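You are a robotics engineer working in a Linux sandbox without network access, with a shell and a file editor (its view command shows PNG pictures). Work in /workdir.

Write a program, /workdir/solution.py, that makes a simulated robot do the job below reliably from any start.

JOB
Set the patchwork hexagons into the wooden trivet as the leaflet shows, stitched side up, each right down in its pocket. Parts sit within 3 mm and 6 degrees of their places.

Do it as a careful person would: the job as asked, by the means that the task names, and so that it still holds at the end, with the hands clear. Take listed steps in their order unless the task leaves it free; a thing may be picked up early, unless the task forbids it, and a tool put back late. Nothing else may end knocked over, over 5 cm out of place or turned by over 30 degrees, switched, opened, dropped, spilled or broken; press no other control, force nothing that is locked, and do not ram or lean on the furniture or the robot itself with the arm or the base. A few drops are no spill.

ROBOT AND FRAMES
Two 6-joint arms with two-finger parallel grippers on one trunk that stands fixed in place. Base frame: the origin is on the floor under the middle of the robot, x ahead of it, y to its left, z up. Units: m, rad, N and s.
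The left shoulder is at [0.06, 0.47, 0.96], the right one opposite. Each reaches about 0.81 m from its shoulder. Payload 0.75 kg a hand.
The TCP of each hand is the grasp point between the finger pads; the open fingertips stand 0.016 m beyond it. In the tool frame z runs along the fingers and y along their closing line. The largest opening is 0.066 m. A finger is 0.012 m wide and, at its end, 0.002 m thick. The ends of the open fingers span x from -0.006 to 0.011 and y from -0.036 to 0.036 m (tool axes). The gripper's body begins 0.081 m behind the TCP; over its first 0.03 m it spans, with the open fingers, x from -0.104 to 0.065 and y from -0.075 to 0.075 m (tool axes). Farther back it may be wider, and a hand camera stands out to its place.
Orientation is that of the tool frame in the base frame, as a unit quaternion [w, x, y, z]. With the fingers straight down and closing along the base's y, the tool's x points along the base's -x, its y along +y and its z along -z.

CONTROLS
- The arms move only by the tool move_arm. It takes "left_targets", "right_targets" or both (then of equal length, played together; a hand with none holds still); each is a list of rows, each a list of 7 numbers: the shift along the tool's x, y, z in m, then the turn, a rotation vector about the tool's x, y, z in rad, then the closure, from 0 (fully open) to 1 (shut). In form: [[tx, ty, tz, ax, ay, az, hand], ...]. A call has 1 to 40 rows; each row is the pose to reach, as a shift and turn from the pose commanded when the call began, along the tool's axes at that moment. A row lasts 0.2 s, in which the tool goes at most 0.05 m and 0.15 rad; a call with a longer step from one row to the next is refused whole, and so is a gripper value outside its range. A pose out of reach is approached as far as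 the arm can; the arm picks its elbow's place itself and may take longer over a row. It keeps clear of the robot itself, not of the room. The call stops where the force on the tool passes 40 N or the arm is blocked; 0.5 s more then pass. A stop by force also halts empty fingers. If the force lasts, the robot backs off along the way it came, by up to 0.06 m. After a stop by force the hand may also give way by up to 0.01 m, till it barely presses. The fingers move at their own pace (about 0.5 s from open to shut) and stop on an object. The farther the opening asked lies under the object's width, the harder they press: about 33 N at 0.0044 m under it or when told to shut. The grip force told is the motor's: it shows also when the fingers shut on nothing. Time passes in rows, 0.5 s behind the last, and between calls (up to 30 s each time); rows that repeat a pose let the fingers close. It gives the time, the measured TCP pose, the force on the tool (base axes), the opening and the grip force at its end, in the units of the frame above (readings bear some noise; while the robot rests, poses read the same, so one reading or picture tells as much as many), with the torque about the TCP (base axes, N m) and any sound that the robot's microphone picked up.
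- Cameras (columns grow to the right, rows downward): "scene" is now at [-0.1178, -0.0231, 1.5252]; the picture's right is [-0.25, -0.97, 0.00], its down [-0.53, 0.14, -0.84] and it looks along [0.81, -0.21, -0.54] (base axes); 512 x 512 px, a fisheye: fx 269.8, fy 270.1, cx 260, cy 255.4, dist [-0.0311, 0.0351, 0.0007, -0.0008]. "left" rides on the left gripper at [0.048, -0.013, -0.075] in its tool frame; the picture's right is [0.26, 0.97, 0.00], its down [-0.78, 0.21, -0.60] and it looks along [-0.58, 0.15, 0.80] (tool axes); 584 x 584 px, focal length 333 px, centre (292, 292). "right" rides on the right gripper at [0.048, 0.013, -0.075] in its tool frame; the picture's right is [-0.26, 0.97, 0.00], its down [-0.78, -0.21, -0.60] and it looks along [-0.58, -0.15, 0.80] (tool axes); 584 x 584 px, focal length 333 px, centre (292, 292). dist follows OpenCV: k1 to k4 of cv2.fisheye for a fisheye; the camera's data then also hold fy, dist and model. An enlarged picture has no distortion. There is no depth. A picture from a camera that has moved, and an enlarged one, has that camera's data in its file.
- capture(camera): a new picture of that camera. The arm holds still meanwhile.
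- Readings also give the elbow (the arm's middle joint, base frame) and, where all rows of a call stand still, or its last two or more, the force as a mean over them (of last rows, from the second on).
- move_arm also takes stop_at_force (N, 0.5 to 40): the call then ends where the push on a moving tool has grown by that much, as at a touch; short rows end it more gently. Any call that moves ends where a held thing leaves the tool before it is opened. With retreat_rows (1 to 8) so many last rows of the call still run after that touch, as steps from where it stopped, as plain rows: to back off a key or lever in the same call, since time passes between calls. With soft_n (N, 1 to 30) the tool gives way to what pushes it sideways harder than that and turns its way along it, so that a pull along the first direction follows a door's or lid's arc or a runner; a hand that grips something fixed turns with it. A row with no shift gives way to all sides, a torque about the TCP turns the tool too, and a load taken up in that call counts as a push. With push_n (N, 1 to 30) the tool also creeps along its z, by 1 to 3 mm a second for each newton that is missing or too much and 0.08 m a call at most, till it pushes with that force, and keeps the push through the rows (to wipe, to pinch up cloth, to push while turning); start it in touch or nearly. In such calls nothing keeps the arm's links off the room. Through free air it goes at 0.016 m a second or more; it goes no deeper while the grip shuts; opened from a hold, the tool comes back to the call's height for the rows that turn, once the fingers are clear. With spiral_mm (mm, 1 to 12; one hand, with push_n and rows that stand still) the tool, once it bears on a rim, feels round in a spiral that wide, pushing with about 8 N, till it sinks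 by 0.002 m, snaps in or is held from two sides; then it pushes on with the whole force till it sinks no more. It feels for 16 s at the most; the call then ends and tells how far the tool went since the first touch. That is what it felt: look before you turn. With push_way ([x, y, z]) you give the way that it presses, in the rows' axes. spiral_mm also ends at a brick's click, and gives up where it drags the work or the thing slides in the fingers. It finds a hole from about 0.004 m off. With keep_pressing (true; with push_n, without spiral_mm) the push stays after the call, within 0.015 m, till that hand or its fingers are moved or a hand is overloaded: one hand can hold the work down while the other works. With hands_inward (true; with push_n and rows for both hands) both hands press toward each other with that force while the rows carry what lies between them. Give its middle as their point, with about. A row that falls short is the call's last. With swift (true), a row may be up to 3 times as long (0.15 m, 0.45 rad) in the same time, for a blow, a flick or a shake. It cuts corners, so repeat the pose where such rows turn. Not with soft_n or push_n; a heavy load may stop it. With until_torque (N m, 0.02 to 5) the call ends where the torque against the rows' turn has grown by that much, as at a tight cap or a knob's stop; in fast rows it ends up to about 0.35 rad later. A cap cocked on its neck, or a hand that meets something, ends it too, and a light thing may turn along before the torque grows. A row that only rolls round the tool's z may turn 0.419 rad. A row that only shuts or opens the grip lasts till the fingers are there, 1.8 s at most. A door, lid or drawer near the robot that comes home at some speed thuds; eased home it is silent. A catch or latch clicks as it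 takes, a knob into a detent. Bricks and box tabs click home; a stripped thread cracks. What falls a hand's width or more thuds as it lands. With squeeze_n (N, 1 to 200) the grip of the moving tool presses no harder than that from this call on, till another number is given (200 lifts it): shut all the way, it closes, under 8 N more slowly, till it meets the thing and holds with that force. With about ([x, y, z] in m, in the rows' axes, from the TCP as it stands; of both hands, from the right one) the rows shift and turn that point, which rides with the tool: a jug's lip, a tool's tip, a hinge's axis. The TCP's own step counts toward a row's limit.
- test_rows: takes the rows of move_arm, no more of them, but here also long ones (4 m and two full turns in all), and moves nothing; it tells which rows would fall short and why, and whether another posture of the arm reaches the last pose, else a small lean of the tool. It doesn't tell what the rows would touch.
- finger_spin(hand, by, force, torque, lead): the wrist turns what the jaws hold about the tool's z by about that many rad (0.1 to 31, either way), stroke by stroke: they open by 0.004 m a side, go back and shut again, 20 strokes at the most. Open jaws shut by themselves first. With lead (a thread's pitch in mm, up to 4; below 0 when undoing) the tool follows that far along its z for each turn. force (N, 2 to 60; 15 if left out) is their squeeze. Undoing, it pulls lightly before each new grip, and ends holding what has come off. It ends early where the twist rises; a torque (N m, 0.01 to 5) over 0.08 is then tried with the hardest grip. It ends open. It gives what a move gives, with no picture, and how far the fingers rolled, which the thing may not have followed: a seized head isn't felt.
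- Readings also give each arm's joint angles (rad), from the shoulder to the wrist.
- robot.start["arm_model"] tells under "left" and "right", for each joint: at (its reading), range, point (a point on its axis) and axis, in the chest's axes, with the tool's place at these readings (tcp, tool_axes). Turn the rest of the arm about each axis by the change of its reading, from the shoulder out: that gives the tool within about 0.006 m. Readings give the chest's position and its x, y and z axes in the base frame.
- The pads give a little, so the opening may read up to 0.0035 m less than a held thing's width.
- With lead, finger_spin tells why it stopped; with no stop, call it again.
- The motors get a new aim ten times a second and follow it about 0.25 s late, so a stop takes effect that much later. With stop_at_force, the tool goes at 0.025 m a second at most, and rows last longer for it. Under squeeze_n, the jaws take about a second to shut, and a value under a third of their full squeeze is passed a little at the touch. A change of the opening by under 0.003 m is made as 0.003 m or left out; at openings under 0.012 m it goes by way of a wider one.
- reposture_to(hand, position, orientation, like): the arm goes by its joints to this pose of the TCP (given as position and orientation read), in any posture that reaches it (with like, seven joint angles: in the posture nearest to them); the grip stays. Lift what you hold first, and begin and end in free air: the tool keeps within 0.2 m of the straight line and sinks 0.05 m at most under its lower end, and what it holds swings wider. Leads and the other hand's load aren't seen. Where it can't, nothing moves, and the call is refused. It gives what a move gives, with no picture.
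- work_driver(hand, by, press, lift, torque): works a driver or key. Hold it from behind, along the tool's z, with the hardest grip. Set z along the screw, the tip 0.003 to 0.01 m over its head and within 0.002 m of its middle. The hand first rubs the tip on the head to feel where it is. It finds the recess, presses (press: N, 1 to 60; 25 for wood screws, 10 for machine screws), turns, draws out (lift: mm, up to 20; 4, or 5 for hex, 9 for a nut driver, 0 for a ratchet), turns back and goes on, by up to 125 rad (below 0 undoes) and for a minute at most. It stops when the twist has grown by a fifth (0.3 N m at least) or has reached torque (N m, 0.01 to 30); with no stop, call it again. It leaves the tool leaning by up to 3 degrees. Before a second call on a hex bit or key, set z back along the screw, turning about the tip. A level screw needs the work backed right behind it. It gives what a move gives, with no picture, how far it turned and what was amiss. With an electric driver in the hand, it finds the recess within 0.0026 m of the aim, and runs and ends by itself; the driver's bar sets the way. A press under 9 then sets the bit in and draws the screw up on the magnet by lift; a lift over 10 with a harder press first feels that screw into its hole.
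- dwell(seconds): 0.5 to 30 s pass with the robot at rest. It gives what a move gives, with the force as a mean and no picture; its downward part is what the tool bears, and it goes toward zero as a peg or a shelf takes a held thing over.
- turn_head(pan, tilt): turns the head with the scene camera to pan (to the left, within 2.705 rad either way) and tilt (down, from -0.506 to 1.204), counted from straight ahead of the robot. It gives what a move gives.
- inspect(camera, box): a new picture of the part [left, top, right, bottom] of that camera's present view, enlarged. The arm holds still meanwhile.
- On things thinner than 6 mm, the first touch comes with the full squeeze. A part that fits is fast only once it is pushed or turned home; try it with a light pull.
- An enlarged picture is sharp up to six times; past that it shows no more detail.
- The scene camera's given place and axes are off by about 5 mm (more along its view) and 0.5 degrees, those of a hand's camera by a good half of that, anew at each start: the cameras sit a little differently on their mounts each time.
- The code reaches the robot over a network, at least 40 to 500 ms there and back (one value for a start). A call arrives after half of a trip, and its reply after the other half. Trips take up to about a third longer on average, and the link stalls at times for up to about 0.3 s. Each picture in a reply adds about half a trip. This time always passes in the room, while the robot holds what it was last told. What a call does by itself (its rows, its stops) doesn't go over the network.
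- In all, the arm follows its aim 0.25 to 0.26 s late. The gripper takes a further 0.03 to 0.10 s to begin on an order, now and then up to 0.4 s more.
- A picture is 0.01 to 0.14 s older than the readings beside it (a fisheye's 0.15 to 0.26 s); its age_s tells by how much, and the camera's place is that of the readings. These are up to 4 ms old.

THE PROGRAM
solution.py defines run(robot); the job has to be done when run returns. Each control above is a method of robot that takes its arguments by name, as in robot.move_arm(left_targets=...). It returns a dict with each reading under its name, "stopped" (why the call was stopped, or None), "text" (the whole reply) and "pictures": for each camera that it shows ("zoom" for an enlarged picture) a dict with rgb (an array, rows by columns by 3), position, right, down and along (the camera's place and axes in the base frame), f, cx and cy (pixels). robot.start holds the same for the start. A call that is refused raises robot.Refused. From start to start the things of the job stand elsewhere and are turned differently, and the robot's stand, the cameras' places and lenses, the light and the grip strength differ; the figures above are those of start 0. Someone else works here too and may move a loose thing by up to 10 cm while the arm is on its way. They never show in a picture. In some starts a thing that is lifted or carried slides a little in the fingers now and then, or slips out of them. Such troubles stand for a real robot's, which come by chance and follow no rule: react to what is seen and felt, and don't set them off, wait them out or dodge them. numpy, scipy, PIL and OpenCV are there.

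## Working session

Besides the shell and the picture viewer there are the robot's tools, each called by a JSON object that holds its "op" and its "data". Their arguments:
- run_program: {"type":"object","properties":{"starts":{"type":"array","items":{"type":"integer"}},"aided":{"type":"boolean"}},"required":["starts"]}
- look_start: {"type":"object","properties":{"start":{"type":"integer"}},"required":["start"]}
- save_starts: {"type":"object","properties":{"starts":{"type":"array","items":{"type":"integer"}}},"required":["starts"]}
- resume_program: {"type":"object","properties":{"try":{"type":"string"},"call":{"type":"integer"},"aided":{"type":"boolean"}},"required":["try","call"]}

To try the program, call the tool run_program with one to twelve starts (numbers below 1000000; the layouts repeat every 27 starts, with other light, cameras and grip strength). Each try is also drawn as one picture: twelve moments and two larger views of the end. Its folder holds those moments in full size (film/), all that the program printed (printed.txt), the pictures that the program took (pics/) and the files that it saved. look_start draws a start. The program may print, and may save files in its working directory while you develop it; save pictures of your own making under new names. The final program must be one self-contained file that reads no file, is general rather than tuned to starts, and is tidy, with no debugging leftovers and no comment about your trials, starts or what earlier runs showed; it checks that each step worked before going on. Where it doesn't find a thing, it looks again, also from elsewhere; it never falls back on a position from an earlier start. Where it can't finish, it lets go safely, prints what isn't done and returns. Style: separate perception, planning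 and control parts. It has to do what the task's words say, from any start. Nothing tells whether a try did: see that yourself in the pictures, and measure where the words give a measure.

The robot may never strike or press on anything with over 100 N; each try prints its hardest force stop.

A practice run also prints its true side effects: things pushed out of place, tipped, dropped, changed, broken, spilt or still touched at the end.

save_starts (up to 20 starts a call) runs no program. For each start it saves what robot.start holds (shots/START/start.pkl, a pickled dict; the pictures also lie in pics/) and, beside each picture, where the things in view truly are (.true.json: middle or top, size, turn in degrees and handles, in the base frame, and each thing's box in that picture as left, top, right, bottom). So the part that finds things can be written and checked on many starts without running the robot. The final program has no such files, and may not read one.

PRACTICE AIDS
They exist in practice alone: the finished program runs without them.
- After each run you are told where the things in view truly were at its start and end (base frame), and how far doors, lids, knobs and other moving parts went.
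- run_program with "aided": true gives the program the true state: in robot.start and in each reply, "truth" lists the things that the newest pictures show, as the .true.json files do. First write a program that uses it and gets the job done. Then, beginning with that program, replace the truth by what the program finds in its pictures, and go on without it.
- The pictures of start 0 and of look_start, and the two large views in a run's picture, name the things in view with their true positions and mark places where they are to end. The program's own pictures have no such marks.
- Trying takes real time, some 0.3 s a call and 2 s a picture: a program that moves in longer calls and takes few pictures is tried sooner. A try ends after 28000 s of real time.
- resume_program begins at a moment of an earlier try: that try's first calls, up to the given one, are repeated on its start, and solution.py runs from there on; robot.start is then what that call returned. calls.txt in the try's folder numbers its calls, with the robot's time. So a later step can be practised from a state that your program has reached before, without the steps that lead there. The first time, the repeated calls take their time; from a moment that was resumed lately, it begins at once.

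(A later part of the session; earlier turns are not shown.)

```bash
cd /workdir; cat src/f_job.py
```

```text
# ======================================================================================================
# The job
# ======================================================================================================

MOST_MOVES = 60
HOVER, STANDOFF, ENTRY = 0.036, 0.0115, 0.002         # heights of a held hexagon over its seat
SLIDE_DEPTH = 0.011                                   # how far the soft arm aims under a top that it bears on
TABLE_MIDDLE = np.array([0.52, 0.03, BOARD_Z])


def miss_of(piece, goal):
    """How a hexagon lies off its goal: the step in the goal's axes."""
    return difference(inverse(spun_like(goal, piece)) @ piece, pose())


def sits(fit, goal, tolerance):
    miss = miss_of(fit.pose, goal)
    return fit.score > 0.12 and np.linalg.norm(miss[:2]) < tolerance and abs(miss[5]) < 0.07


class Job:
    def __init__(self, robot):
        self.robot = robot
        self.arms = {side: Arm(robot, side) for side in ("left", "right")}
        self.head = Head(robot)
        self.planner = Planner({side: arm.chain for side, arm in self.arms.items()})
        self.filled = []                              # pockets whose hexagons have been seen to sit
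        self.pressed = []                             # a pocket for each time that its hexagon was pressed down
        self.may_press = True                         # where pressing hasn't helped, gripping anew comes next
        self.misses = []                              # places where a hand's camera found no hexagon after all
        self.upturned = None                          # the pose of a hexagon that was found to lie stitches down
        self.world = None

    def run(self):
        for _ in range(MOST_MOVES):
            try:
                self.clear_hands()
                move = self.plan()
                if move is None:
                    break
                self.carry_out(move)
            except (self.robot.Refused, cv2.error, ValueError) as trouble:    # a refused call, or an unusable view
                print("Beginning the move anew:", trouble)
        self.clear_hands()
        left = [COLOUR_OF[pocket] for pocket in COLOUR_OF if pocket not in self.filled]
        print("Not done. Hexagons not set: " + ", ".join(left) if left else "Done: all hexagons sit in their pockets.")

    def step(self):
        """The colour of the leaflet's present step, and its empty pockets."""
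        colour = next(COLOUR_OF[pocket] for pocket in COLOUR_OF if pocket not in self.filled)
        return colour, [pocket for pocket in COLOUR_OF if COLOUR_OF[pocket] == colour and pocket not in self.filled]

    def carry_out(self, move):
        move = self.approach(move)
        if move is not None:
            self.may_press = True
            if move.slides:
                self.slide(move)
            elif not self.take(move):
                self.note_failure(move, move.source)
            elif move.turns_over:
                self.turn_over(move)
            else:
                self.deliver(move)

    def note_failure(self, move, frame):
        """Make the planner prefer another grip or arm for a hexagon at this pose."""
        debug("FAILURE", side=move.side, at=frame[:3, 3])
        self.arms[move.side].chain.failures.append(frame @ move.hold)

    def clear_hands(self):
        for arm in self.arms.values():
            if arm.holds_piece():
                arm.lay_down(arm.tool)
            if not arm.parked:
                if arm.tool[2, 3] < TRIVET_Z + 0.045 or arm.closure > 0:
                    arm.go(raised(arm.tool, 0.04), opening=FULL_OPENING, touching=True)
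                arm.park()

    # -- Looking from afar -----------------------------------------------------------------------------

    def views(self):
        """Pictures of the table: the usual one, then closer ones from elsewhere."""
        for pan, aside, half_width in ((0.07, 0, 0.56), (0.4, 0.2, 0.4), (-0.3, -0.2, 0.4), (0.07, 0, 0.8)):
            self.head.turn_to(pan, 0.8)
            yield self.head.look(TABLE_MIDDLE + [0, aside, 0], half_width)

    def survey(self, picture):
        fit = find_trivet(picture, self.filled, self.world and self.world.trivet)
        if fit.score < 0.2:
            return False
        self.world = World(picture, fit.pose, self.filled, self.misses)
        covered = any(map(self.world.on_trivet, self.world.pieces)) or not all(arm.parked for arm in self.arms.values())
        if self.filled and not covered and not self.check_pattern(fit.pose):
            self.world = World(picture, fit.pose, self.filled, self.misses)
        debug("survey", tv=fit.pose[:2, 3], yaw=np.degrees(yaw_of(fit.pose)).round(1), q=fit.score, p=" ".join(f"{p.colour[0]}{p.score:.2f}{'' if p.level else '~'}" for p in self.world.pieces), spots=len(self.world.spots), _d=[(p.colour, p.pose, p.level) for p in self.world.pieces])
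        return True

    def plan(self):
        """The next move; None if the pattern is complete, or if no view shows a way on."""
        for picture in self.views():
            if self.survey(picture):
                if len(self.filled) == len(COLOUR_OF):
                    break
                colour, pockets = self.step()
                pieces = [piece for piece in self.world.pieces if piece.colour == colour]
                if pieces and self.upturned is not None:
                    min(pieces, key=lambda piece: distance(piece.pose, self.upturned)).upturned = True
                pieces = [piece for piece in pieces if self.world.on_trivet(piece)] or pieces
                move = self.planner.next_move(self.world, pieces, pockets) if pieces else None
                if move is not None:
                    return move
        return None

    def check_pattern(self, place):
        """Look closely from the head whether all hexagons still sit. The pocket of one that doesn't counts as empty."""
        picture = self.head.look(place[:3, 3], 0.17)
        spread = [0.02] * 3 + [0.01, 0.01, 0.1]
        trivet = fit_model(picture, trivet_model(picture, self.filled), place, spread, 0.006).pose
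        fits = {pocket: fit_seated(picture, trivet, pocket, self.filled) for pocket in self.filled}
        debug("check", worst=max(distance(fit.pose, seat(trivet, pocket)) for pocket, fit in fits.items()) * 1e3, low=min(fit.score for fit in fits.values()), _d={p: (miss_of(f.pose, seat(trivet, p)), f.score) for p, f in fits.items()})
        self.filled = [pocket for pocket, fit in fits.items()
                       if sits(fit, seat(trivet, pocket), 0.0016 + 0.0005 * self.pressed.count(pocket))]
        debug("UNSEAT" if len(fits) > len(self.filled) else "pre0", pockets=[p for p in fits if p not in self.filled])
        return len(self.filled) == len(fits)

    # -- Looking from close by -------------------------------------------------------------------------

    def find_trivet_by(self, arm, view, piece):
        """The trivet as the arm finds it in this view, in which the hexagon at piece may cover some of it."""
        picture, hidden = view
        fit = seek_trivet(picture, self.filled, nudged(self.world.trivet, arm.chain.sight),
                          lambda points: hidden(points) | behind_pieces(points, picture.eye, [piece], 0.001))
        if fit is None:
            debug("NOTRIVET")
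            return None
        arm.chain.sight = difference(fit.pose, self.world.trivet)
        return fit.pose

    def find_piece_by(self, arm, piece, guess):
        """A look at a loose hexagon: the view, and the hexagon's pose as the arm finds it or None."""
        view = picture, hidden = arm.look()
        if self.world.on_trivet(piece):
            self.find_trivet_by(arm, view, guess)
        seats = seats_of(nudged(self.world.trivet, arm.chain.sight), self.filled)
        level = piece.level and distance(guess, piece.pose) < 0.03
        fit = seek_piece(picture, piece.colour, guess, hidden, seats, level)
        if fit is None:
            debug("NOPIECE")
            return view, None
        debug("piece", d=show6(difference(spun_like(fit.pose, guess), guess)), sc=fit.score, st=fit.share("stitch"), ol=fit.share(piece.colour), _d=(picture.pose, fit.pose, piece.colour))
        return view, spun_like(fit.pose, guess)

    def look_at_held(self, arm, move):
        """Measure the hold anew. Returns the view and the hexagon's pose."""
        view = picture, _ = arm.look()
        guess = arm.tool @ inverse(move.hold)
        fit = fit_piece(picture, move.piece.colour, guess, 0.004)
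        if fit.score < 0.4:
            fit = max(fit, fit_piece(picture, move.piece.colour, guess, 0.012), key=lambda fit: fit.score)
        piece = spun_like(fit.pose, guess)
        move.hold, move.piece.upturned = inverse(piece) @ arm.tool, is_upturned(picture, fit, move.piece.colour)
        debug("held", slip=show6(difference(inverse(guess) @ piece, pose())), sc=fit.score, st=fit.share("stitch"), ol=fit.share(move.piece.colour), heel=(carry(move.hold, FINGER_HEEL) * 1e3).round(1), _d=(picture.pose, piece, move.piece.colour))
        return view, piece

    def confirm(self, arm, pocket, near):
        """Draw the open hand up from a pocket near this pose, and count it as filled if its hexagon is seen to sit."""
        arm.go(raised(arm.tool, 0.02), raised(arm.tool, 0.04), opening=FULL_OPENING, touching=True)
        view = picture, hidden = arm.look()
        trivet = self.find_trivet_by(arm, view, near)
        if trivet is not None:
            goal = seat(trivet, pocket)
            level, free = (fit_seated(picture, trivet, pocket, self.filled, hidden, free) for free in (False, True))
            down = sits(level, goal, 0.002) and miss_of(free.pose, goal)[2] < 0.0027
            debug("SEATED" if down else "ASKEW", pocket=pocket, miss=show6(miss_of(level.pose, goal)), sc=level.score, free=show6(miss_of(free.pose, goal)), _d=(picture.pose, level.pose, COLOUR_OF[pocket], trivet, list(self.filled)))
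            if down:
                self.filled.append(pocket)

    # -- Taking ----------------------------------------------------------------------------------------

    def approach(self, move):
        """Bring a hand over the hexagon and look. Plan anew from that look if it may be tilted or is hard to reach.

        Returns the move with its source as the arm finds it, or None if there is nothing to take.
        """
        piece = move.piece
        for again in (True, True, False):
            arm = self.arms[move.side]
            debug("PLAN", side=move.side, lean=np.degrees(np.arccos(-move.hold[2, 2])), pocket=move.pocket, cost=move.cost, at=move.source[:3, 3], col=piece.colour)
            guess = pose(arm.chain.sight[:3]) @ move.source
            arm.swing(raised(arm.chain.eased(guess, move.hold, move.way, TAKE_EASES) @ move.hold, 0.055), move.way)
            view, source = self.find_piece_by(arm, piece, guess)
            if source is None:
                self.misses.append(piece.pose)
                self.note_failure(move, guess)
                self.topple_if_standing(arm, piece, view, guess)
                return None
            trivet = self.find_trivet_by(arm, view, source) if self.world.on_trivet(piece) else None
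            if trivet is not None and not piece.upturned and self.press_if_nearly_in(arm, move, source, trivet):
                return None
            if again and (not piece.level or arm.chain.strain(source @ move.hold, move.way) > 0.5):
                piece.pose, piece.found = nudged(source, -arm.chain.sight), {move.side: source}
                if trivet is None:
                    piece.pose[2, 3] = move.source[2, 3]
                better = self.planner.next_move(self.world, [piece], self.step()[1])
                if better is None:
                    return None
                debug("REPLAN", side=better.side, lean=np.degrees(np.arccos(-better.hold[2, 2])), pocket=better.pocket, cost=better.cost, slides=better.slides)
                same_flats = abs(yaw_of(inverse(better.source) @ source)) < SIXTH / 2
                same_posture, move = (better.side, better.way) == (move.side, move.way), better
                if not (same_flats and same_posture):
                    arm.park()
                    continue
            move.source = source
            return move

    def topple_if_standing(self, arm, piece, view, near):
        """Tip a hexagon that has come to stand on its edge over with the fingertips, to the side with more room."""
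        seats = seats_of(nudged(self.world.trivet, arm.chain.sight), self.filled)
        found = seek_standing_piece(view[0], piece.colour, near, view[1], seats)
        if found is not None:
            middle, axis = found
            way = max(axis, -axis, key=lambda way: self.world.room(middle + 0.03 * way, piece))
            debug("TOPPLE", at=middle, way=way)
            tool = pose(middle + UP * 0.012 - arm.tool[:3, :3] @ FINGER_HEEL, arm.tool[:3, :3])
            behind, beyond = (pose(along * way) @ tool for along in (-0.032, 0.012))
            if arm.go(raised(behind, 0.035), opening=0.012) and arm.go(behind):
                arm.go(beyond, touching=True)

    def slide(self, move):
        """Lay the fingertips on the hexagon and draw it along. If it hasn't followed, the next plan tries otherwise."""
        arm = self.arms[move.side]
        if self.close_in(arm, move):
            touch = arm.chain.eased(move.source, move.hold, move.way, TAKE_EASES) @ move.hold
            step = (move.goal - move.piece.pose)[:3, 3]
            debug("SLIDE", step=step, q=arm.chain.joints(touch))
            if arm.go(raised(touch, 0.008), opening=PRESS_OPENING) and arm.go(raised(touch, -SLIDE_DEPTH), touching=True):
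                arm.follow([pose(step * share - UP * SLIDE_DEPTH) @ touch for share in np.linspace(0, 1, 9)], touching=True)
        self.note_failure(move, move.source)

    def take(self, move):
        """Grip the hexagon, anew while the fingers sit too high or too low on it, and lift it.

        One that shows another face than the move was planned for is left lying.
        """
        arm, planned = self.arms[move.side], move.hold
        if not self.close_in(arm, move):
            return False
        for again in (True, True, False):
            if not self.straddle(arm, move, planned):
                return False
            arm.set_fingers(0)
            move.hold = inverse(move.source) @ arm.tool
            if arm.holds_piece():
                _, move.source = self.look_at_held(arm, move)
            if not arm.holds_piece() or move.piece.upturned != move.turns_over:
                self.upturned = move.source if move.piece.upturned else None
                arm.set_fingers(FULL_OPENING)
                return False
            _, along, depth = carry(move.hold, FINGER_HEEL) - carry(planned, FINGER_HEEL)
            if not again or abs(depth) < 0.002 and abs(along) < 0.0035 or self.world.on_trivet(move.piece):
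                break
            debug("REGRIP")
            arm.set_fingers(FULL_OPENING)
            arm.go(raised(arm.tool, 0.012), touching=True)
        rise = max(TRIVET_Z + PIECE_HEIGHT - POCKET_DEPTH + HOVER - move.piece.pose[2, 3], HOVER)
        arm.go(raised(arm.tool, rise), touching=True)
        return arm.holds_piece()

    def close_in(self, arm, move):
        """Bring the open fingers just over the hexagon, looking till it is where they expect it."""
        for _ in range(3):
            aim = arm.chain.eased(move.source, move.hold, move.way, TAKE_EASES)
            if not arm.go(shifted(aim, 0, 0, 0.03) @ move.hold, shifted(aim, 0, 0, 0.017) @ move.hold):
                return False
            _, source = self.find_piece_by(arm, move.piece, move.source)
            if source is None:
                return False
            change, move.source = difference(source, move.source), source
            if np.linalg.norm(change[:3]) < 0.009 and np.linalg.norm(change[3:]) < 0.15:
                return True
        return False

    def straddle(self, arm, move, hold):
        """Line the open fingers up over the hexagon and lower them beside it. False if they land on something."""
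        aim = arm.chain.eased(move.source, hold, move.way, TAKE_EASES)

        def offset():
            return carry(inverse(aim), carry(arm.tool, FINGER_HEEL)) - carry(hold, FINGER_HEEL)
        for _ in range(3):
            if abs(offset()[0]) < 0.003:
                break
            arm.go(shifted(aim, 0, 0, 0.013) @ hold)
        if abs(offset()[0]) > 0.005 or not (arm.go(shifted(aim, 0, 0, 0.005) @ hold) and arm.go(aim @ hold)):
            return False
        debug("straddle", off=(offset() * 1e3).round(1))
        return offset()[2] < 0.0045 or self.world.on_trivet(move.piece)

    # -- Setting ---------------------------------------------------------------------------------------

    def deliver(self, move):
        """Set the held hexagon where the move says. Where that can't be done, look from afar and think again."""
        arm = self.arms[move.side]
        lifted = arm.tool
        for _ in range(3):
            place = self.set_down if move.pocket is None else self.insert
            if place(arm, move) or not arm.holds_piece():
                return
            self.note_failure(move, move.goal)
            arm.go(raised(arm.tool, 0.03), touching=True)
            arm.bring(raised(lifted, 0.01), move.way)
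            if not arm.holds_piece():
                return
            any(map(self.survey, self.views()))
            better = self.planner.onward_move(self.world, move, self.step()[1])
            if better is None:
                break
            move = better
        arm.lay_down(raised(move.source @ move.hold, 0.012))

    def set_down(self, arm, move):
        """Lay the held hexagon on the board, to be gripped anew. Returns whether it was let go."""
        above = raised(nudged(move.goal, arm.chain.sight) @ move.hold, 0.05)
        if not arm.bring(above, move.way) or not arm.holds_piece():
            return False
        self.find_trivet_by(arm, *self.look_at_held(arm, move))
        target = arm.truly_toward(nudged(move.goal, arm.chain.sight) @ move.hold)
        if not arm.go(raised(target, 0.025), raised(target, 0.008)):
            return False
        arm.lay_down(target)
        return True

    def turn_over(self, move):
        """Let the held hexagon topple on to its other face. The next grip shows whether that has worked."""
        arm, self.upturned = self.arms[move.side], None
        debug("FLIP", at=move.goal[:3, 3], q=arm.chain.joints(move.goal @ move.hold))
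        arm.hop(pose(arm.chain.sight[:3]) @ move.goal @ move.hold)
        arm.set_fingers(FULL_OPENING)
        arm.go(raised(arm.tool, 0.09), touching=True)

    def insert(self, arm, move):
        """Steer the held hexagon into its pocket by the hand's camera and let go. Returns whether it was let go."""
        goal = spun_like(seat(nudged(self.world.trivet, arm.chain.sight), move.pocket), move.goal)
        arm.bring(raised(arm.chain.eased(goal, move.hold, move.way, POCKET_EASES) @ move.hold, HOVER), move.way)
        rubs = 0
        for _ in range(14):
            if not arm.holds_piece():
                return False
            view, piece = self.look_at_held(arm, move)
            trivet = self.find_trivet_by(arm, view, piece)
            if trivet is None:
                return False
            goal = spun_like(seat(trivet, move.pocket), piece)
            miss = miss_of(piece, goal)
            debug("set", miss=show6(miss), sight=show6(arm.chain.sight), _d=(view[0].pose, piece, move.piece.colour, trivet, list(self.filled)))
            aside, height = np.linalg.norm(miss[:2]), miss[2]
            if aside < 0.002 and height < 0.005 or rubs > 3 and aside < 0.003 and height < 0.009:
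                arm.set_fingers(RELEASE_OPENING)
                self.confirm(arm, move.pocket, goal)
                return True
            tilted = inverse(goal) @ arm.chain.eased(goal, move.hold, move.way, POCKET_EASES)
            if arm.chain.strain(goal @ tilted @ move.hold, move.way) > 2 * MOST_STRAIN:
                debug("FAR")
                return False

            def tool_at(x, y, z):
                return arm.truly_toward(shifted(goal, x, y, z) @ tilted @ move.hold)
            if height > 0.018 or aside > 0.005:
                clear = max(min(height, 0.03), 0.024)
                arm.go(tool_at(*miss[:2], max(height, clear)), tool_at(0, 0, clear), tool_at(0, 0, STANDOFF))
            elif aside > 0.003 or np.linalg.norm(difference(piece, goal @ tilted)[3:]) > 0.07:
                arm.go(tool_at(*miss[:2], max(height, STANDOFF)), tool_at(0, 0, STANDOFF))
            else:
                radius = 0.0015 + 0.0008 * min(rubs, 3)
                circle = [tool_at(*place, ENTRY) for place in radius * directions(np.arange(7) * SIXTH + rubs)]
                descent = [tool_at(0, 0, z) for z in (0.01, 0.009, 0.006, ENTRY)]
                arm.follow(descent + circle + descent[-1:], touching=True)
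                rubs += 1
        return False

    def press_if_nearly_in(self, arm, move, piece, trivet):
        """Draw a hexagon that lies nearly in its pocket home with the fingertips. Returns whether that was tried.

        One that has an edge on the rim is drawn downhill, lightly at first, or it would stick there.
        """
        pocket = min(self.step()[1], key=lambda pocket: distance(seat(trivet, pocket), piece))
        goal = spun_like(seat(trivet, pocket), piece)
        miss = miss_of(piece, goal)
        if not self.may_press or np.linalg.norm(miss[:2]) > 0.006 or miss[2] > 0.009 or np.linalg.norm(miss[3:]) > 0.25:
            return False
        debug("PRESS", pocket=pocket, miss=show6(miss))
        self.pressed.append(pocket)
        self.may_press = False
        touch = pose(-carry(move.hold, FINGER_HEEL)) @ move.hold
        touch = inverse(goal) @ arm.chain.eased(goal, touch, move.way, TAKE_EASES) @ touch

        def tool_at(place, z, yaw=0.0):
            return arm.truly_toward(goal @ level_pose(*place, z, yaw) @ touch)
        top, downhill = max(miss[2], 0), 0.035 * np.array([miss[4], -miss[3]]) - 0.5 * miss[:2]
        down = [tool_at(miss[:2] - downhill / 2, top + z, miss[5]) for z in (0.014, 0.007, 0.002, -0.003)]
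        draw = [tool_at(downhill * share, top - 0.004) for share in (0, 0.5, 1, 1)]
        circle = [tool_at(downhill / 2 + place, -0.002) for place in 0.005 * directions(np.arange(10) * 0.7)]
        press = [tool_at(downhill * share, -0.007) for share in (1, 1, 0)]
        arm.go(down[0], opening=PRESS_OPENING)
        arm.follow(down[1:] + draw + circle + press, touching=True)
        self.confirm(arm, pocket, goal)
        return True


def run(robot):
    Job(robot).run()
```

```bash
cd /workdir; cat src/d_planning.py src/e_control.py
```

```text
# ======================================================================================================
# Planning: the arms' kinematics, grips, and the choice of the next move
# ======================================================================================================

LEANS = np.radians([15, 22, 28, 33, 37, 40, 42, 44])  # of the fingers from the vertical; far pockets need much
WAYS = (-1, 1)                                        # round which the wrist may have rolled
MOST_STRAIN = 4.0
RELAY_COST = 1.5                                      # of setting a hexagon down on the way, to grip it anew
SLIDE_COST = 2.0                                      # of drawing it aside under the fingertips, to grip it there
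SLIDE_LENGTH = 0.04
FAILURE_COST = 0.7                                    # of each earlier failure with the hand held the same way
TIPPED = pose(rotation=turn([-2.05, 0, 0]))           # a hexagon that is let go like this falls on its other face
BODY_EDGE = np.array([0.18, 0.91])                    # x and z of the upper front edge of the robot's own body

# Small turns by which a hand may miss a hexagon's own axes where that eases the arm: entering a pocket, taking.
POCKET_EASES = np.array([[0, 0, 0]] + [[size * np.cos(angle), size * np.sin(angle), yaw] for size in (0.04, 0.08)
                                       for angle in np.arange(8) * np.pi / 4 for yaw in (0, -0.02, 0.02)])
TAKE_EASES = np.array([[0, tilt, yaw] for tilt in (0, -0.05, 0.05, -0.1, 0.1) for yaw in (0, -0.06, 0.06)])


def eased_frames(eases):
    """The turns as poses, and their costs."""
    return np.array([pose(rotation=turn(ease)) for ease in eases]), np.abs(eases) @ [5, 5, 8]


class Chain:
    """An arm's kinematics: waist, shoulder, elbow, and a wrist of three joints that meet in one point.

    Joints that read mirrored on one arm are counted the same way round on both.
    """

    MOVING = [0, 1, 3, 4, 5, 6]

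    def __init__(self, start, side):
        model = start["arm_model"][side]
        shoulder, elbow, wrist = (np.array(model["point"][k]) for k in (1, 3, 5))
        self.base = pose(start["chest position"], np.transpose(start["chest axes"])) @ pose(shoulder)
        links = np.diff([shoulder, elbow, wrist, model["tcp"]], axis=0)
        self.upper, self.fore, self.hand = np.linalg.norm(links, axis=1)
        self.crook = np.arcsin(links[0] @ np.cross(model["axis"][1], UP) / self.upper) - model["at"][1]
        mirror = np.sign(model["axis"][0][2])
        self.signs = np.array([mirror, 1, 1, mirror, 1, mirror])
        self.low, self.high = np.array(model["range"])[self.MOVING].T
        self.low[2] = self.crook + 0.09               # the elbow doesn't straighten any further
        self.sight = np.zeros(6)                      # from the trivet as the head sees it to where this arm finds it
        self.failures = []                            # poses of the tool at which taking or setting has failed

    def tool(self, joints):
        waist, shoulder, elbow, twist, bend, roll = joints
        frame = self.base @ pose(rotation=turn([0, 0, waist]))
        for pitch, length in ((shoulder + self.crook, self.upper), (elbow - self.crook, self.fore)):
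            frame = shifted(frame @ pose(rotation=turn([0, pitch, 0])), 0, 0, length)
        wrist = turn([0, 0, twist]) @ turn([0, bend, 0]) @ turn([0, 0, roll])
        return shifted(frame @ pose(rotation=wrist), 0, 0, self.hand)

    def wrist(self, tools):
        """Bearing, horizontal distance and height of the wrist as seen from the shoulder."""
        x, y, z = np.moveaxis((inverse(self.base) @ tools @ [0, 0, -self.hand, 1])[..., :3], -1, 0)
        return np.array([np.arctan2(y, x), np.hypot(x, y), z])

    def joints(self, tools, way=0):
        """The joints for a pose of the tool, or for an array of poses; beyond reach, those of the stretched arm.

        With a way (1 or -1), the wrist has rolled that way round, if need be by more than half a turn.
        """
        waist, out, up = self.wrist(tools)
        cosine = (out ** 2 + up ** 2 - self.upper ** 2 - self.fore ** 2) / (2 * self.upper * self.fore)
        fold = np.arccos(np.clip(cosine, -1, 1))
        slope = np.arctan2(out, up) - np.arctan2(self.fore * np.sin(fold), self.upper + self.fore * np.cos(fold))
        back = Rotation.from_euler("YZ", -np.c_[np.ravel(slope + fold), np.ravel(waist)]).as_matrix()
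        rest = back.reshape(tools.shape[:-2] + (3, 3)) @ self.base[:3, :3].T @ tools[..., :3, :3]
        twist, bend = np.arctan2(rest[..., 1, 2], rest[..., 0, 2]), np.arccos(np.clip(rest[..., 2, 2], -1, 1))
        roll = np.arctan2(rest[..., 2, 1], -rest[..., 2, 0])
        roll = roll + 2 * np.pi * way * (roll * way < -np.pi / 2)
        return np.stack([waist, slope - self.crook, fold + self.crook, twist, bend, roll], -1)

    def clearance(self, tools):
        """How far the wrist and the fingers stay from the robot's own body."""
        beyond = np.maximum((tools @ [0, 0, -self.hand, 1])[..., [0, 2]] - BODY_EDGE, 0)
        return np.minimum(np.linalg.norm(beyond, axis=-1), tools[..., 0, 3] - BODY_EDGE[0]) - 0.058

    def strain(self, tools, way=0):
        """A cost for joints that near their ends or stand straight, and a hand that leans inward or nears the body."""
        _, shoulder, elbow, twist, bend, roll = np.moveaxis(self.joints(tools, way), -1, 0)
        room = np.array([(self.high[1] + 0.02 - shoulder) / 0.08, (elbow - self.low[2] - 0.03) / 0.35,
                         (self.high[3] - abs(twist)) / 0.6, (bend - 0.12) / 0.4, (self.high[4] - bend) / 0.3,
                         (self.high[5] - abs(roll)) / 0.25, (abs(roll) - 0.6) / 0.8, self.clearance(tools) / 0.04])
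        return (np.maximum(1 - room, 0) ** 2 + 12 * np.maximum(0.3 - room, 0)).sum(0)

    def doubt(self, tools):
        """The cost of the failures that this arm has had at poses like these."""
        gaps = np.linalg.norm(tools[..., None, :, :] - np.reshape(self.failures, (-1, 4, 4)), axis=-2)
        return FAILURE_COST * (gaps < [0.35, 0.35, 0.35, 0.03]).all(-1).sum(-1)

    def eased(self, frame, hold, way, eases):
        """A hexagon's frame, turned a little if holding it so would strain the arm."""
        turns, costs = eased_frames(eases)
        return frame @ turns[np.argmin(self.strain(frame @ turns @ hold, way) + costs)]

    def rows(self, first, last):
        """Poses of the tool on the joints' straight way from first to last, each within a row of the one before."""
        for count in itertools.count(1):
            tools = [self.tool(joints) for joints in np.linspace(first, last, count + 1)]
            steps = np.reshape([difference(*pair) for pair in zip(tools[1:], tools)], (count, 2, 3))
            if (np.linalg.norm(steps, axis=2) < [0.045, 0.135]).all():
                return tools[1:]

    def sweep(self, start, end):
        """Poses from start to end, round the waist, as a function of the share. What is held level stays level."""
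        first, last = self.wrist(start), self.wrist(end)
        twist = turn_vector(turn(UP * (first[0] - last[0])) @ end[:3, :3] @ start[:3, :3].T)

        def between(share):
            waist, out, up = first + share * (last - first)
            axes = turn(UP * (waist - first[0])) @ turn(share * twist) @ start[:3, :3]
            wrist = carry(self.base, [out * np.cos(waist), out * np.sin(waist), up])
            return shifted(pose(wrist, axes), 0, 0, self.hand)
        return between

    def winds_up(self, start, end, way):
        """Whether the sweep from start to end would turn a joint of the wrist the wrong way round."""
        tools = np.array(list(map(self.sweep(start, end), np.linspace(0, 1, 60))))
        return abs(np.unwrap(self.joints(tools), axis=0)[-1] - self.joints(end, way)).max() > np.pi


def grip(lean, depth=GRIP_DEPTH):
    """The tool's pose in the frame of the hexagon that it holds by two flats, leaning toward the hexagon's y.

    The fingertips' heels lie by depth under the top. A strong lean is for reach, so they stop short of the middle.
    """
    sine, cosine = np.sin(lean), np.cos(lean)
    axes = np.array([[0, 1, 0], [cosine, 0, sine], [sine, 0, -cosine]])
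    return pose([0, -0.001 - 0.005 * ramp(lean, 0.55, 0.75), -depth] - axes @ FINGER_HEEL, axes)


def crowding(tools, opening, pieces, trivet):
    """For an array of tool poses, a cost that grows as the hand nears these hexagons, the trivet or the table."""
    lengths = np.array([0.0, 0.008, 0.016, 0.03])[:, None]
    finger = np.vstack([FINGER_NAIL + lengths * FINGER_BACK, FINGER_HEEL + lengths * FINGER_BELLY])
    half = np.vstack([finger + [0, opening / 2, 0], HAND_CORNERS])
    own, bulky = np.vstack([half, half * [1, -1, 1]]), np.tile(np.arange(len(half)) >= len(finger), 2)
    points = own @ np.swapaxes(tools[..., :3, :3], -1, -2) + tools[..., None, :3, 3]
    local = carry(inverse(trivet), points)
    gaps = np.minimum(points[..., 2] - np.where(bulky, BOARD_Z, TABLE_Z - 0.004),
                      np.maximum(np.hypot(local[..., 0], local[..., 1]) - TRIVET_RADIUS, local[..., 2]))
    for piece in pieces:
        local = carry(inverse(piece), points)
        gaps = np.minimum(gaps, np.maximum((local @ FLATS.T).max(-1) - PIECE_WIDTH / 2, local[..., 2]))
    gaps = (gaps - 0.006 * bulky).min(-1)
    return 0.6 * ramp(gaps, 0.005, 0.0) + 400 * np.maximum(-gaps, 0)


class Holds:
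    """The best ways to hold a hexagon at one pose, for each arm, way round of its wrist, and grip.

    costs has these three axes; frame() gives the hexagon's frame that goes with an entry.
    """

    def __init__(self, chains, grips, frame, opening, others, trivet, eases=np.zeros((1, 3)), found=()):
        turns, turn_costs = eased_frames(eases)
        self.frames = np.array([spun(frame, sixths) for sixths in range(6)])
        tools = (self.frames[:, None] @ turns)[:, :, None] @ grips
        near = [other for other in others if distance(other, frame) < 0.2]
        extra = crowding(tools[:, :1], opening, near, trivet) + turn_costs[:, None]
        costs = []
        for side, chain in chains.items():
            seen = (found[side] if side in found else nudged(frame, chain.sight)) @ inverse(frame) @ tools
            way = np.sign(chain.joints(seen)[..., 5])
            strain = np.maximum(chain.strain(seen), chain.strain(pose(UP * 0.04) @ seen, way) - 0.5)
            cost = np.where(strain < MOST_STRAIN, strain + extra + chain.doubt(seen[:, :1]), np.inf)
            costs.append([np.where(way == each, cost, np.inf).min(1) for each in WAYS])
        self.costs, self.choices = np.min(costs, axis=2), np.argmin(costs, axis=2)

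    def frame(self, entry):
        return self.frames[self.choices[entry]]


class Move:
    """One hand takes a hexagon and sets it down: in a pocket or, with pocket None, on a free spot, maybe turned over.

    hold is the tool's pose in the hexagon's frame, and source and goal are spun so that it applies to both.
    A move that slides only draws the hexagon along under the fingertips.
    """

    def __init__(self, cost, side, way, hold, piece, source, goal, pocket, slides=False):
        self.cost, self.side, self.way, self.hold, self.piece, self.slides = cost, side, way, hold, piece, slides
        self.source, self.goal, self.pocket, self.turns_over = source, goal, pocket, goal[2, 2] < 0


def cheapest(moves):
    return min((move for move in moves if move.cost < np.inf), key=lambda move: move.cost, default=None)


class Planner:
    def __init__(self, chains):
        self.chains, self.sides = chains, list(chains)
        self.grips = np.array([grip(lean) for lean in LEANS])
        self.lean_costs = ((LEANS - np.radians(30)) / np.radians(20)) ** 2
        self.touches = np.array([level_pose(0, 0, 0, yaw) @ grip(lean, depth=0)
                                 for yaw in np.radians([0, 10, -10, 20, -20, 30]) for lean in np.radians([30, 40, 46])])

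    def next_move(self, world, pieces, pockets):
        """The best move toward getting one of these hexagons into one of these pockets, or None."""
        takes = []
        for piece in pieces:
            holds = self.holds_on(world, piece, self.grips, FULL_OPENING)
            if piece.upturned:
                return self.turnover_move(world, piece, holds)
            takes.append((piece, holds.costs + self.lean_costs, holds.frame))
        easiest = min(costs.min() for _, costs, _ in takes)
        if easiest > SLIDE_COST:
            slide = cheapest(move for piece in pieces for move in self.sliding_moves(world, piece))
            if slide is not None and slide.cost < easiest:
                return slide
        return self.best_move(world, takes, self.grips, pockets)

    def holds_on(self, world, piece, grips, opening):
        others = world.obstacles(piece)
        return Holds(self.chains, grips, piece.pose, opening, others, world.trivet, TAKE_EASES, piece.found)

    def sliding_moves(self, world, piece):
        """Moves that draw a hexagon toward free spots. Their costs include that of the best grip afterward."""
        if world.on_trivet(piece):
            return
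        touches = self.holds_on(world, piece, self.touches, PRESS_OPENING)
        entry = arm, way, number = np.unravel_index(touches.costs.argmin(), touches.costs.shape)
        side, hold, source = self.sides[arm], self.touches[number], touches.frame(entry)
        toward_spots = unit((world.spots - source[:3, 3])[:, :2])
        for direction in directions(np.arange(12) * SIXTH / 2):
            goal = pose([*SLIDE_LENGTH * direction, 0]) @ source
            if (toward_spots @ direction > 0.95).any() and world.room(goal[:3, 3], piece) > PIECE_WIDTH + 0.004:
                afterward = Holds(self.chains, self.grips, goal, FULL_OPENING, world.obstacles(piece), world.trivet)
                strain = self.chains[side].strain(goal @ hold, WAYS[way])
                cost = SLIDE_COST + touches.costs[entry] + strain + (afterward.costs + self.lean_costs).min()
                yield Move(cost, side, WAYS[way], hold, piece, source, goal, None, slides=True)

    def turnover_move(self, world, piece, holds):
        """The best move that tips a hexagon past its edge low over a free spot, with the hand leaning the other way."""
        if not len(world.spots):
            return None
        others, yaws, moves = world.obstacles(piece), np.arange(18) * SIXTH / 3, []
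        places = np.array([level_pose(*spot[:2], BOARD_Z, yaw) for spot in world.spots for yaw in yaws])
        room = np.repeat([world.room(spot, piece) for spot in world.spots], len(yaws))
        for number, hold in enumerate(self.grips):
            height = 0.01 - carry(TIPPED @ hold, HAND_CORNERS)[:, 2].min()
            goals = places @ pose([0, -0.005, height]) @ TIPPED
            extra = crowding(goals @ hold, FULL_OPENING, others, world.trivet) + 60 * height + ramp(room, 0.085, 0.06)
            for arm, (side, chain) in enumerate(self.chains.items()):
                costs = chain.strain(goals @ hold) + extra
                entry = arm, holds.costs[arm, :, number].argmin(), number
                moves.append(Move(holds.costs[entry] + costs.min(), side, WAYS[entry[1]], hold, piece,
                                  holds.frame(entry), goals[costs.argmin()], None))
        return cheapest(moves)

    def onward_move(self, world, move, pockets):
        """The best way on for the hexagon of a move, which the hand already holds."""
        costs = np.full((len(self.sides), len(WAYS), 1), np.inf)
        costs[self.sides.index(move.side), WAYS.index(move.way)] = 0
        return self.best_move(world, [(move.piece, costs, lambda entry: move.source)], move.hold[None], pockets)

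    def best_move(self, world, takes, grips, pockets):
        def moves_to(holds, pocket, further=0.0):
            for piece, costs, source in takes:
                total = costs + holds.costs + further
                entry = np.unravel_index(total.argmin(), total.shape)
                yield Move(total[entry], self.sides[entry[0]], WAYS[entry[1]], grips[entry[2]],
                           piece, source(entry), holds.frame(entry), pocket)

        def pocket_holds(pocket, grips):
            goal = raised(seat(world.trivet, pocket), 0.004)
            return Holds(self.chains, grips, goal, PIECE_WIDTH, others, world.trivet, POCKET_EASES)

        others = world.obstacles(*(take[0] for take in takes))
        moves = [move for pocket in pockets for move in moves_to(pocket_holds(pocket, grips), pocket)]
        if min(move.cost for move in moves) > RELAY_COST:
            sets = np.min([pocket_holds(pocket, self.grips).costs for pocket in pockets], axis=0) + self.lean_costs
            for spot, yaw in itertools.product(world.spots, np.radians([0, 15, 30, 45])):
                relay = (level_pose(*spot, yaw), FULL_OPENING, world.obstacles(), world.trivet)
                again = Holds(self.chains, self.grips, *relay)
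                holds = again if grips is self.grips else Holds(self.chains, grips, *relay)
                moves += moves_to(holds, None, RELAY_COST + min((again.costs + sets).min(), 10 + again.costs.min()))
        return cheapest(moves)


# ======================================================================================================
# Control: the arms and the head
# ======================================================================================================

class Arm:
    """Moves one arm to poses as its readings count them, making up for the sag and friction of its joints."""

    def __init__(self, robot, side):
        self.robot, self.side, self.chain = robot, side, Chain(robot.start, side)
        self.closure, self.parked = 0.0, False
        self.bias = np.zeros((2, 6))                  # the lag that the model misses, going back and going forth
        self.read(robot.start)
        self.aim = self.tool
        self.camera = HandCamera(robot.start["pictures"][side], self.tool)

    def read(self, reply):
        self.tool = self.chain.tool(np.array(reply[self.side + "_joint angles"])[Chain.MOVING] * self.chain.signs)
        self.opening = reply[self.side + "_opening"]

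    def lag(self, joints, way):
        """By how much the joints come to rest beyond their aims after moving that way (-1, 0 or 1 each)."""
        load = 0.056 * self.chain.wrist(self.chain.tool(joints))[1] - 0.005
        sag = np.array([0, load, 0.010, 0, 0.002, 0])
        friction = np.array([0.005, 0.6 * load, 0.008, 0.003, 0.0035, 0.003])
        return sag - way * friction + ((1 - way) * self.bias[0] + (1 + way) * self.bias[1]) / 2

    def aims_for(self, joints, way=np.zeros(6)):
        """The aims that bring the joints there, coming that way; with no way, the aims under which they stay there."""
        return np.clip(joints - self.lag(joints, way), self.chain.low + 0.003, self.chain.high - 0.003)

    def holds_piece(self):
        return self.closure > 0.9 and PIECE_WIDTH - 0.006 < self.opening < PIECE_WIDTH + 0.004

    def send(self, aims, opening=None):
        """Run through these joint aims, one in 0.2 s, and change the opening with the last two.

        Returns whether the arm went the whole way.
        """
        steps, joints = [], self.chain.joints(self.aim)
        for number, ahead in enumerate(aims):
            if opening is not None and number >= len(aims) - 2:
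                self.closure = float(1 - opening / FULL_OPENING)
            steps += [(aim, self.closure) for aim in self.chain.rows(joints, ahead)]
            joints = ahead
        for first in range(0, len(steps), 40):
            batch = steps[first:first + 40]
            rows = [difference(inverse(self.aim) @ aim, pose()).tolist() + [closure] for aim, closure in batch]
            reply = self.robot.move_arm(**{self.side + "_targets": rows}, squeeze_n=SQUEEZE)
            self.read(reply)
            if reply["stopped"] or any("out of reach" in key for key in reply):
                debug("STOP", text=reply["text"][:400].replace("\n", " "), stopped=reply["stopped"])
                self.read(self.robot.dwell(seconds=1))    # fingers that have lost their hexagon take time to shut
                self.aim = self.tool
                return False
            self.aim = batch[-1][0]
        return True

    def follow(self, path, opening=None, touching=False):
        """Lead the tool through these poses and slacken, or it would creep on. In free air, learn the joints' lag."""
        joints, way, aims = self.chain.joints(self.tool), np.zeros(6), []
        debug("pre0", _d=joints)
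        for ahead in np.unwrap(self.chain.joints(np.array([self.tool, *path])), axis=0)[1:]:
            moving = np.abs(ahead - joints) > 0.0005
            joints, way = np.where(moving, ahead, joints), np.where(moving, np.sign(ahead - joints), way)
            aims.append(self.aims_for(joints, way))
        debug("pre", _d=dict(aim=aims[-1], want=joints, way=way, bias=self.bias.copy(), touching=touching))
        arrived = self.send(aims + [aims[-1], self.aims_for(joints)], opening)
        debug("move", side=self.side[0], n=len(aims), err=show6(difference(self.tool, path[-1])), o=self.opening, _d=dict(q=self.chain.joints(self.tool), tool=self.tool, want=path[-1]))
        if arrived and not touching:
            misses = np.clip(self.chain.joints(self.tool) - joints, -0.006, 0.006)
            for joint in np.flatnonzero(way * np.isclose(aims[-1], joints - self.lag(joints, way))):
                self.bias[int(way[joint] > 0), joint] += 0.4 * misses[joint]
        return arrived

    def go(self, *targets, opening=None, touching=False):
        """Lead the tool through these poses, slowing down toward each."""
        path, start = [], self.tool
        for target in targets:
            step = difference(target, start)
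            count = int(1.5 * max(np.linalg.norm(step[:3]) / 0.03, np.linalg.norm(step[3:]) / 0.11)) + 1
            count += target is targets[-1] and not touching
            between = self.chain.sweep(start, target)
            path += [between(np.sin(np.pi / 2 * (k + 1) / count)) for k in range(count)]
            start = target
        return self.follow(path, opening, touching)

    def truly_toward(self, target):
        """The readings that bring the tool to a pose seen from here: the arm moves level, however it reads its hand."""
        return pose(self.tool[:3, 3] + turn(-self.chain.sight[3:]) @ (target - self.tool)[:3, 3], target[:3, :3])

    def set_fingers(self, opening):
        """Take any load off the arm, so that it doesn't spring, and then move the fingers."""
        self.send([self.aims_for(self.chain.joints(self.tool))] * 3, opening)
        debug("shut" if opening == 0 else "open", o=self.opening)

    def lay_down(self, start):
        """Go down from this pose in small steps till the held hexagon rests on something, and let go."""
        for depth in np.arange(0.005, 0.12, 0.006):
            if not self.go(raised(start, -depth), touching=True) or self.tool[2, 3] > start[2, 3] - depth + 0.0035:
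                break
        self.set_fingers(FULL_OPENING)

    def swing(self, target, way=0):
        """Go by the joints to a pose in free air, with the wrist rolled that way round."""
        joints = self.aims_for(self.chain.joints(target, way))
        aim, like = self.chain.tool(joints), np.zeros(7)
        like[Chain.MOVING] = joints * self.chain.signs
        orientation = np.roll(Rotation.from_matrix(aim[:3, :3]).as_quat(), 1)
        self.parked = False
        try:
            reply = self.robot.reposture_to(hand=self.side, position=aim[:3, 3].tolist(),
                                            orientation=orientation.tolist(), like=like.tolist())
        except self.robot.Refused:                    # a wide swing strays too far from the straight line
            debug("REFUSED")
            self.send([joints])
            return
        self.read(reply)
        debug("swing", side=self.side[0], stop=reply["stopped"], t=reply["t"])
        self.aim = self.tool if reply["stopped"] else aim

    def hop(self, target, way=0):
        """Go high up, swing over by the joints, and come down to a pose."""
        self.go(raised(self.tool, 0.15), touching=True)
        self.swing(raised(target, 0.15), way)
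        return self.go(raised(target, 0.03), target)

    def bring(self, target, way):
        """Carry the tool over to a pose in free air: directly, unless that would wind the wrist up."""
        return self.hop(target, way) if self.chain.winds_up(self.tool, target, way) else self.go(target)

    def look(self):
        """A picture from the hand, and a function that tells which points the fingers hide in it."""
        data = self.robot.capture(camera=self.side)["pictures"][self.side]
        picture, hidden, self.tool = self.camera.picture(data, self.tool, self.opening)
        return picture, hidden

    def park(self):
        """Draw the hand back to the side, out of the head camera's view of the table."""
        outward = np.sign(self.chain.base[1, 3])
        place = self.chain.base[:3, 3] + [0.22, 0.12 * outward, 0.04]
        self.swing(pose(place, turn(UP * 0.5 * outward) @ np.diag([-1, 1, -1])))
        self.parked = True


class Head:
    def __init__(self, robot):
        self.robot, self.cast = robot, ColourCast()
        self.bearing = self.view = None

    def turn_to(self, pan, tilt):
        if (pan, tilt) != self.bearing:
            self.robot.turn_head(pan=pan, tilt=tilt)
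            self.bearing, self.view = (pan, tilt), self.robot.capture(camera="scene")["pictures"]["scene"]

    def look(self, point, half_width):
        """An enlarged picture around a point, showing about half_width to either side of it."""
        view = self.view
        x, y, z = np.array([view["right"], view["down"], view["along"]]) @ (np.asarray(point) - view["position"])
        middle = np.array([view["cx"], view["cy"]]) + view["f"] * np.arctan2(np.hypot(x, y), z) * unit(np.array([x, y]))
        half = view["f"] * np.arctan2(half_width, np.linalg.norm([x, y, z]))
        box = np.clip(np.r_[middle - half, middle + half], 0, len(view["rgb"]))
        picture = Picture(self.robot.inspect(camera="scene", box=[int(edge) for edge in box])["pictures"]["zoom"])
        picture.balance(self.cast.gains(picture))
        return picture
```

```bash
cd /workdir; cat src/a_geometry.py; sed -n 230,311p src/c_scene.py; awk 'length>120{print FILENAME": "FNR": "length}' src/*.py
```

```text
"""Set the patchwork hexagons into the wooden trivet, in the leaflet's order.

The head camera surveys the table. Each hexagon is then taken and set with a leaning hand whose camera
looks down on it; models of the hexagons and the trivet are fitted to its pictures to steer the hand.
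"""
import itertools

import cv2
import numpy as np
from scipy.spatial.transform import Rotation

# ======================================================================================================
# What is known of the things and of the hand (m, rad)
# ======================================================================================================

TABLE_Z, BOARD_Z, TRIVET_Z = 0.740, 0.748, 0.765      # heights of the three tops
TRIVET_RADIUS = 0.125
PITCH, POCKET_WIDTH, POCKET_DEPTH = 0.0502, 0.0472, 0.007
PIECE_WIDTH, PIECE_HEIGHT, PIECE_BEVEL, STITCH_RING = 0.046, 0.017, 0.0015, 0.0187

# The leaflet's steps: a colour and its pockets (pitches toward the handle, columns to the left).
LEAFLET = [("yellow", [(0.5, 0), (-0.5, 0)]),
           ("red", [(0, 1), (0, -1)]),
           ("pink", [(1.5, 0), (-1.5, 0)]),
           ("blue", [(1, 1), (1, -1), (-1, 1), (-1, -1)]),
           ("green", [(0.5, 2), (0.5, -2), (-0.5, 2), (-0.5, -2)])]
COLOUR_OF = {pocket: colour for colour, pockets in LEAFLET for pocket in pockets}
COLOURS = [colour for colour, _ in LEAFLET]

# A finger in the tool frame, y counted from its pad: two inner corners and an outer corner of its tip, and the
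# directions of the edges that run back from there.
FINGER_TOE, FINGER_HEEL, FINGER_NAIL = np.array([[0.0083, 0, 0.0161], [-0.0013, 0, 0.0161], [0.0083, 0.0026, 0.0161]])
FINGER_BACK, FINGER_BELLY = np.array([0.2063, 0.4202, -1]), np.array([-0.3549, 0.0973, -1])

# Outermost points of one half of the gripper's body and camera, in the tool frame.
HAND_PROFILE = [(-0.0966, -0.0853), (-0.1064, -0.1062), (-0.07, -0.1), (0.066, -0.072), (0.066, -0.11)]
HAND_CORNERS = np.array([[x, y, z] for x, z in HAND_PROFILE for y in (0, 0.021)])

CAMERA_PLACE = np.array([0.048, 0.013, -0.075])       # in the right tool frame; mirrored on the left
FULL_OPENING, RELEASE_OPENING, PRESS_OPENING = 0.066, 0.049, 0.02
GRIP_DEPTH = 0.0065                                   # of the fingertips under a held hexagon's top
SQUEEZE = 18.0                                        # N

SIXTH = np.pi / 3
UP = np.array([0.0, 0.0, 1.0])
FLATS = np.array([[np.cos(k * SIXTH), np.sin(k * SIXTH), 0.0] for k in range(6)])


# ======================================================================================================
# Geometry. A pose is a 4 x 4 matrix. A hexagon's frame lies in the middle of its top, x across two flats.
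# ======================================================================================================

def turn(vector):
    return cv2.Rodrigues(np.asarray(vector, float))[0]


def turn_vector(rotation):
    return Rotation.from_matrix(rotation).as_rotvec()


def pose(position=(0, 0, 0), rotation=np.eye(3)):
    matrix = np.eye(4)
    matrix[:3, :3], matrix[:3, 3] = rotation, position
    return matrix


def level_pose(x, y, z, yaw):
    return pose([x, y, z], turn(UP * yaw))


def inverse(frame):
    return pose(-frame[:3, :3].T @ frame[:3, 3], frame[:3, :3].T)


def carry(frame, points):
    return np.asarray(points, float) @ frame[:3, :3].T + frame[:3, 3]


def shifted(frame, x, y, z):
    """The frame moved along its own axes."""
    return frame @ pose([x, y, z])


def nudged(frame, step):
    """The frame shifted by step[:3] and turned about its own origin by step[3:], in the outer axes."""
    return pose(frame[:3, 3] + step[:3], turn(step[3:]) @ frame[:3, :3])


def difference(frame, other):
    """The step that nudges other onto frame."""
    return np.r_[frame[:3, 3] - other[:3, 3], turn_vector(frame[:3, :3] @ other[:3, :3].T)]


def raised(frame, height):
    return pose(frame[:3, 3] + UP * height, frame[:3, :3])


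def yaw_of(frame):
    return np.arctan2(frame[1, 0] - frame[0, 1], frame[0, 0] + frame[1, 1])


def distance(frame, other):
    """Distance of two frames as seen from above."""
    return np.linalg.norm(frame[:2, 3] - other[:2, 3])


def spun(frame, sixths):
    return frame @ level_pose(0, 0, 0, sixths * SIXTH)


def spun_like(frame, other):
    """Of a hexagon's six equal frames, the one nearest to other."""
    return spun(frame, round(yaw_of(inverse(frame) @ other) / SIXTH))


def unit(vectors):
    return vectors / np.maximum(np.linalg.norm(vectors, axis=-1, keepdims=True), 1e-12)


def ramp(values, low, high):
    return np.clip((values - low) / (high - low), 0, 1)


def directions(angles):
    return np.c_[np.cos(angles), np.sin(angles)]


def hexagon(width, z=0.0):
    return (FLATS + np.roll(FLATS, -1, axis=0)) * width / 3 + UP * z


def pocket_middle(pocket):
    return np.array([pocket[0] * PITCH, pocket[1] * PITCH * np.sin(SIXTH), 0.0])


def seat(trivet, pocket):
    """Pose of a hexagon that sits right down in this pocket."""
    return trivet @ pose(pocket_middle(pocket) + UP * (PIECE_HEIGHT - POCKET_DEPTH))


def seats_of(trivet, pockets):
    return {pocket: seat(trivet, pocket) for pocket in pockets}


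PIECE_CORNERS = np.vstack([hexagon(PIECE_WIDTH - 2 * PIECE_BEVEL), hexagon(PIECE_WIDTH, -PIECE_BEVEL),
                           hexagon(PIECE_WIDTH, PIECE_BEVEL - PIECE_HEIGHT),
                           hexagon(PIECE_WIDTH - 2 * PIECE_BEVEL, -PIECE_HEIGHT)])
SEATED_CORNERS = np.vstack([PIECE_CORNERS[:12], hexagon(PIECE_WIDTH, POCKET_DEPTH - PIECE_HEIGHT - 0.0005)])
        tangents = unit(np.repeat([FINGER_BACK, FINGER_BELLY, [1, 0, 0]], [10, 10, 5], axis=0))
        outward = unit(np.repeat([[0.5, 1, 0.5], [-1, -1, 0], [0, -1, 0.3]], [10, 10, 5], axis=0))
        points, tangents, outward = (np.vstack([each, each * [1, -1, 1]]) for each in (points, tangents, outward))
        picture.pose = self.given
        fit = fit_model(picture, lambda hand: shown(picture, [(carry(hand, points), tangents, outward, "finger")]),
                        pose(), [0.004] * 3 + [0.004] * 3, 0.008)
        debug("mount", d=show6(difference(fit.pose, pose())), q=fit.score)
        if fit.score > max(self.quality, 0.4):
            self.mount, self.quality = inverse(fit.pose) @ self.given, fit.score


class Piece:
    """A loose hexagon; level tells that it lies well within the board, upturned that it shows no stitches."""

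    def __init__(self, colour, frame, score=1.0, level=False):
        self.colour, self.pose, self.score, self.level, self.upturned = colour, frame, score, level, False
        self.found = {}                               # its pose as an arm has found it, by the arm's side


class World:
    """What the head camera sees: the trivet, the loose hexagons, and free spots on the board."""

    def __init__(self, picture, trivet, filled, misses=()):
        """misses are places where a closer look showed no hexagon: patches there are doubted."""
        self.trivet, self.seats, self.pieces = trivet, seats_of(trivet, filled), []
        for colour, pockets in LEAFLET:
            wanted = len(set(pockets) - set(filled))
            found = self.candidates(picture, colour) + self.suspects(picture, colour) if wanted else []
            for piece in found:
                piece.score -= 0.3 * sum(distance(piece.pose, miss) < 0.02 for miss in misses)
            found.sort(key=lambda piece: -piece.score)
            self.pieces += [piece for piece in found[:wanted] if piece.score > 0]
        grid = ground_grid(trivet[:2, 3], 0.26, BOARD_Z)
        board = picture.sample(picture.likeness("board"), picture.project(grid))
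        free = (ring_mean(board, 0, 0.016) > 0.9) & (ring_mean(board, 0, 0.03) > 0.75)
        free &= np.linalg.norm(grid - trivet[:3, 3], axis=-1) > TRIVET_RADIUS + 0.036
        for piece in self.pieces:
            free &= np.linalg.norm(grid[..., :2] - piece.pose[:2, 3], axis=-1) > 0.064
        self.spots = grid[::7, ::7][free[::7, ::7]] + UP * PIECE_HEIGHT

    def on_trivet(self, piece):
        return distance(piece.pose, self.trivet) < TRIVET_RADIUS + 0.01

    def room(self, place, *apart):
        """How far a place lies from the nearest hexagon but these; the trivet's rim counts like a hexagon's."""
        gaps = np.linalg.norm([(other[:3, 3] - place)[:2] for other in [self.trivet] + self.obstacles(*apart)], axis=1)
        return min(gaps[0] - TRIVET_RADIUS + PIECE_WIDTH / 2, *gaps)

    def obstacles(self, *apart):
        """The poses of all hexagons but these."""
        return list(self.seats.values()) + [piece.pose for piece in self.pieces if piece not in apart]

    def candidates(self, picture, colour):
        """Patches of this colour, scored by how hexagonal they are and how bare the table is around them."""
        bare = np.maximum(picture.likeness("board"), picture.likeness("wood"))
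        found = []
        for place in colour_spots(picture, colour, [0.5, 0.0, BOARD_Z + PIECE_HEIGHT], 0.6, self.seats):
            if np.linalg.norm(place[:2] - self.trivet[:2, 3]) < TRIVET_RADIUS + 0.01:
                place = picture.nearer(place, TRIVET_Z - BOARD_Z)
            if 0.15 < place[0] < 0.85:
                fit = fit_level_piece(picture, colour, place, [0.02, 0.02, 1e-3, 0.02, 0.02, 0.3],
                                      lambda points: behind_pieces(points, picture.eye, self.seats.values()))
                around = carry(fit.pose, [hexagon(width, -PIECE_HEIGHT / 2) for width in (0.07, 0.08, 0.09)])
                around = picture.project(around)
                score = fit.share(colour) + 0.5 * picture.sample(bare, around).mean()
                if fit.share(colour) > 0.2 and all(distance(fit.pose, other.pose) > 0.025 for other in found):
                    found.append(Piece(colour, fit.pose, score, self.is_well_on_board(picture, fit.pose)))
        return found

    def suspects(self, picture, colour):
        """Places where a fallen hexagon would pass for a seated one of its colour; worth a look if one is missing."""
        return [Piece(colour, pose(picture.nearer(piece[:3, 3], PIECE_HEIGHT), piece[:3, :3]), 0.1)
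                for pocket, piece in self.seats.items() if COLOUR_OF[pocket] == colour]

    def is_well_on_board(self, picture, frame):
        if distance(frame, self.trivet) < TRIVET_RADIUS + 0.025:
            return False
        around = carry(frame, np.vstack([hexagon(0.064, -PIECE_HEIGHT), FLATS * 0.036 - UP * PIECE_HEIGHT]))
        around = around[np.linalg.norm(around - self.trivet[:3, 3], axis=1) > TRIVET_RADIUS + 0.015]
        around = picture.project(around[None])
        board, table = (picture.sample(picture.likeness(kind), around).sum() for kind in ("board", "wood"))
        return board > 3 * table + 2
src/c_scene.py: 188: 150
src/e_control.py: 70: 185
src/f_job.py: 98: 283
src/f_job.py: 123: 236
src/f_job.py: 153: 187
src/f_job.py: 165: 246
src/f_job.py: 177: 233
src/f_job.py: 191: 164
src/f_job.py: 210: 159
src/f_job.py: 239: 122
src/f_job.py: 240: 124
src/f_job.py: 357: 144
```

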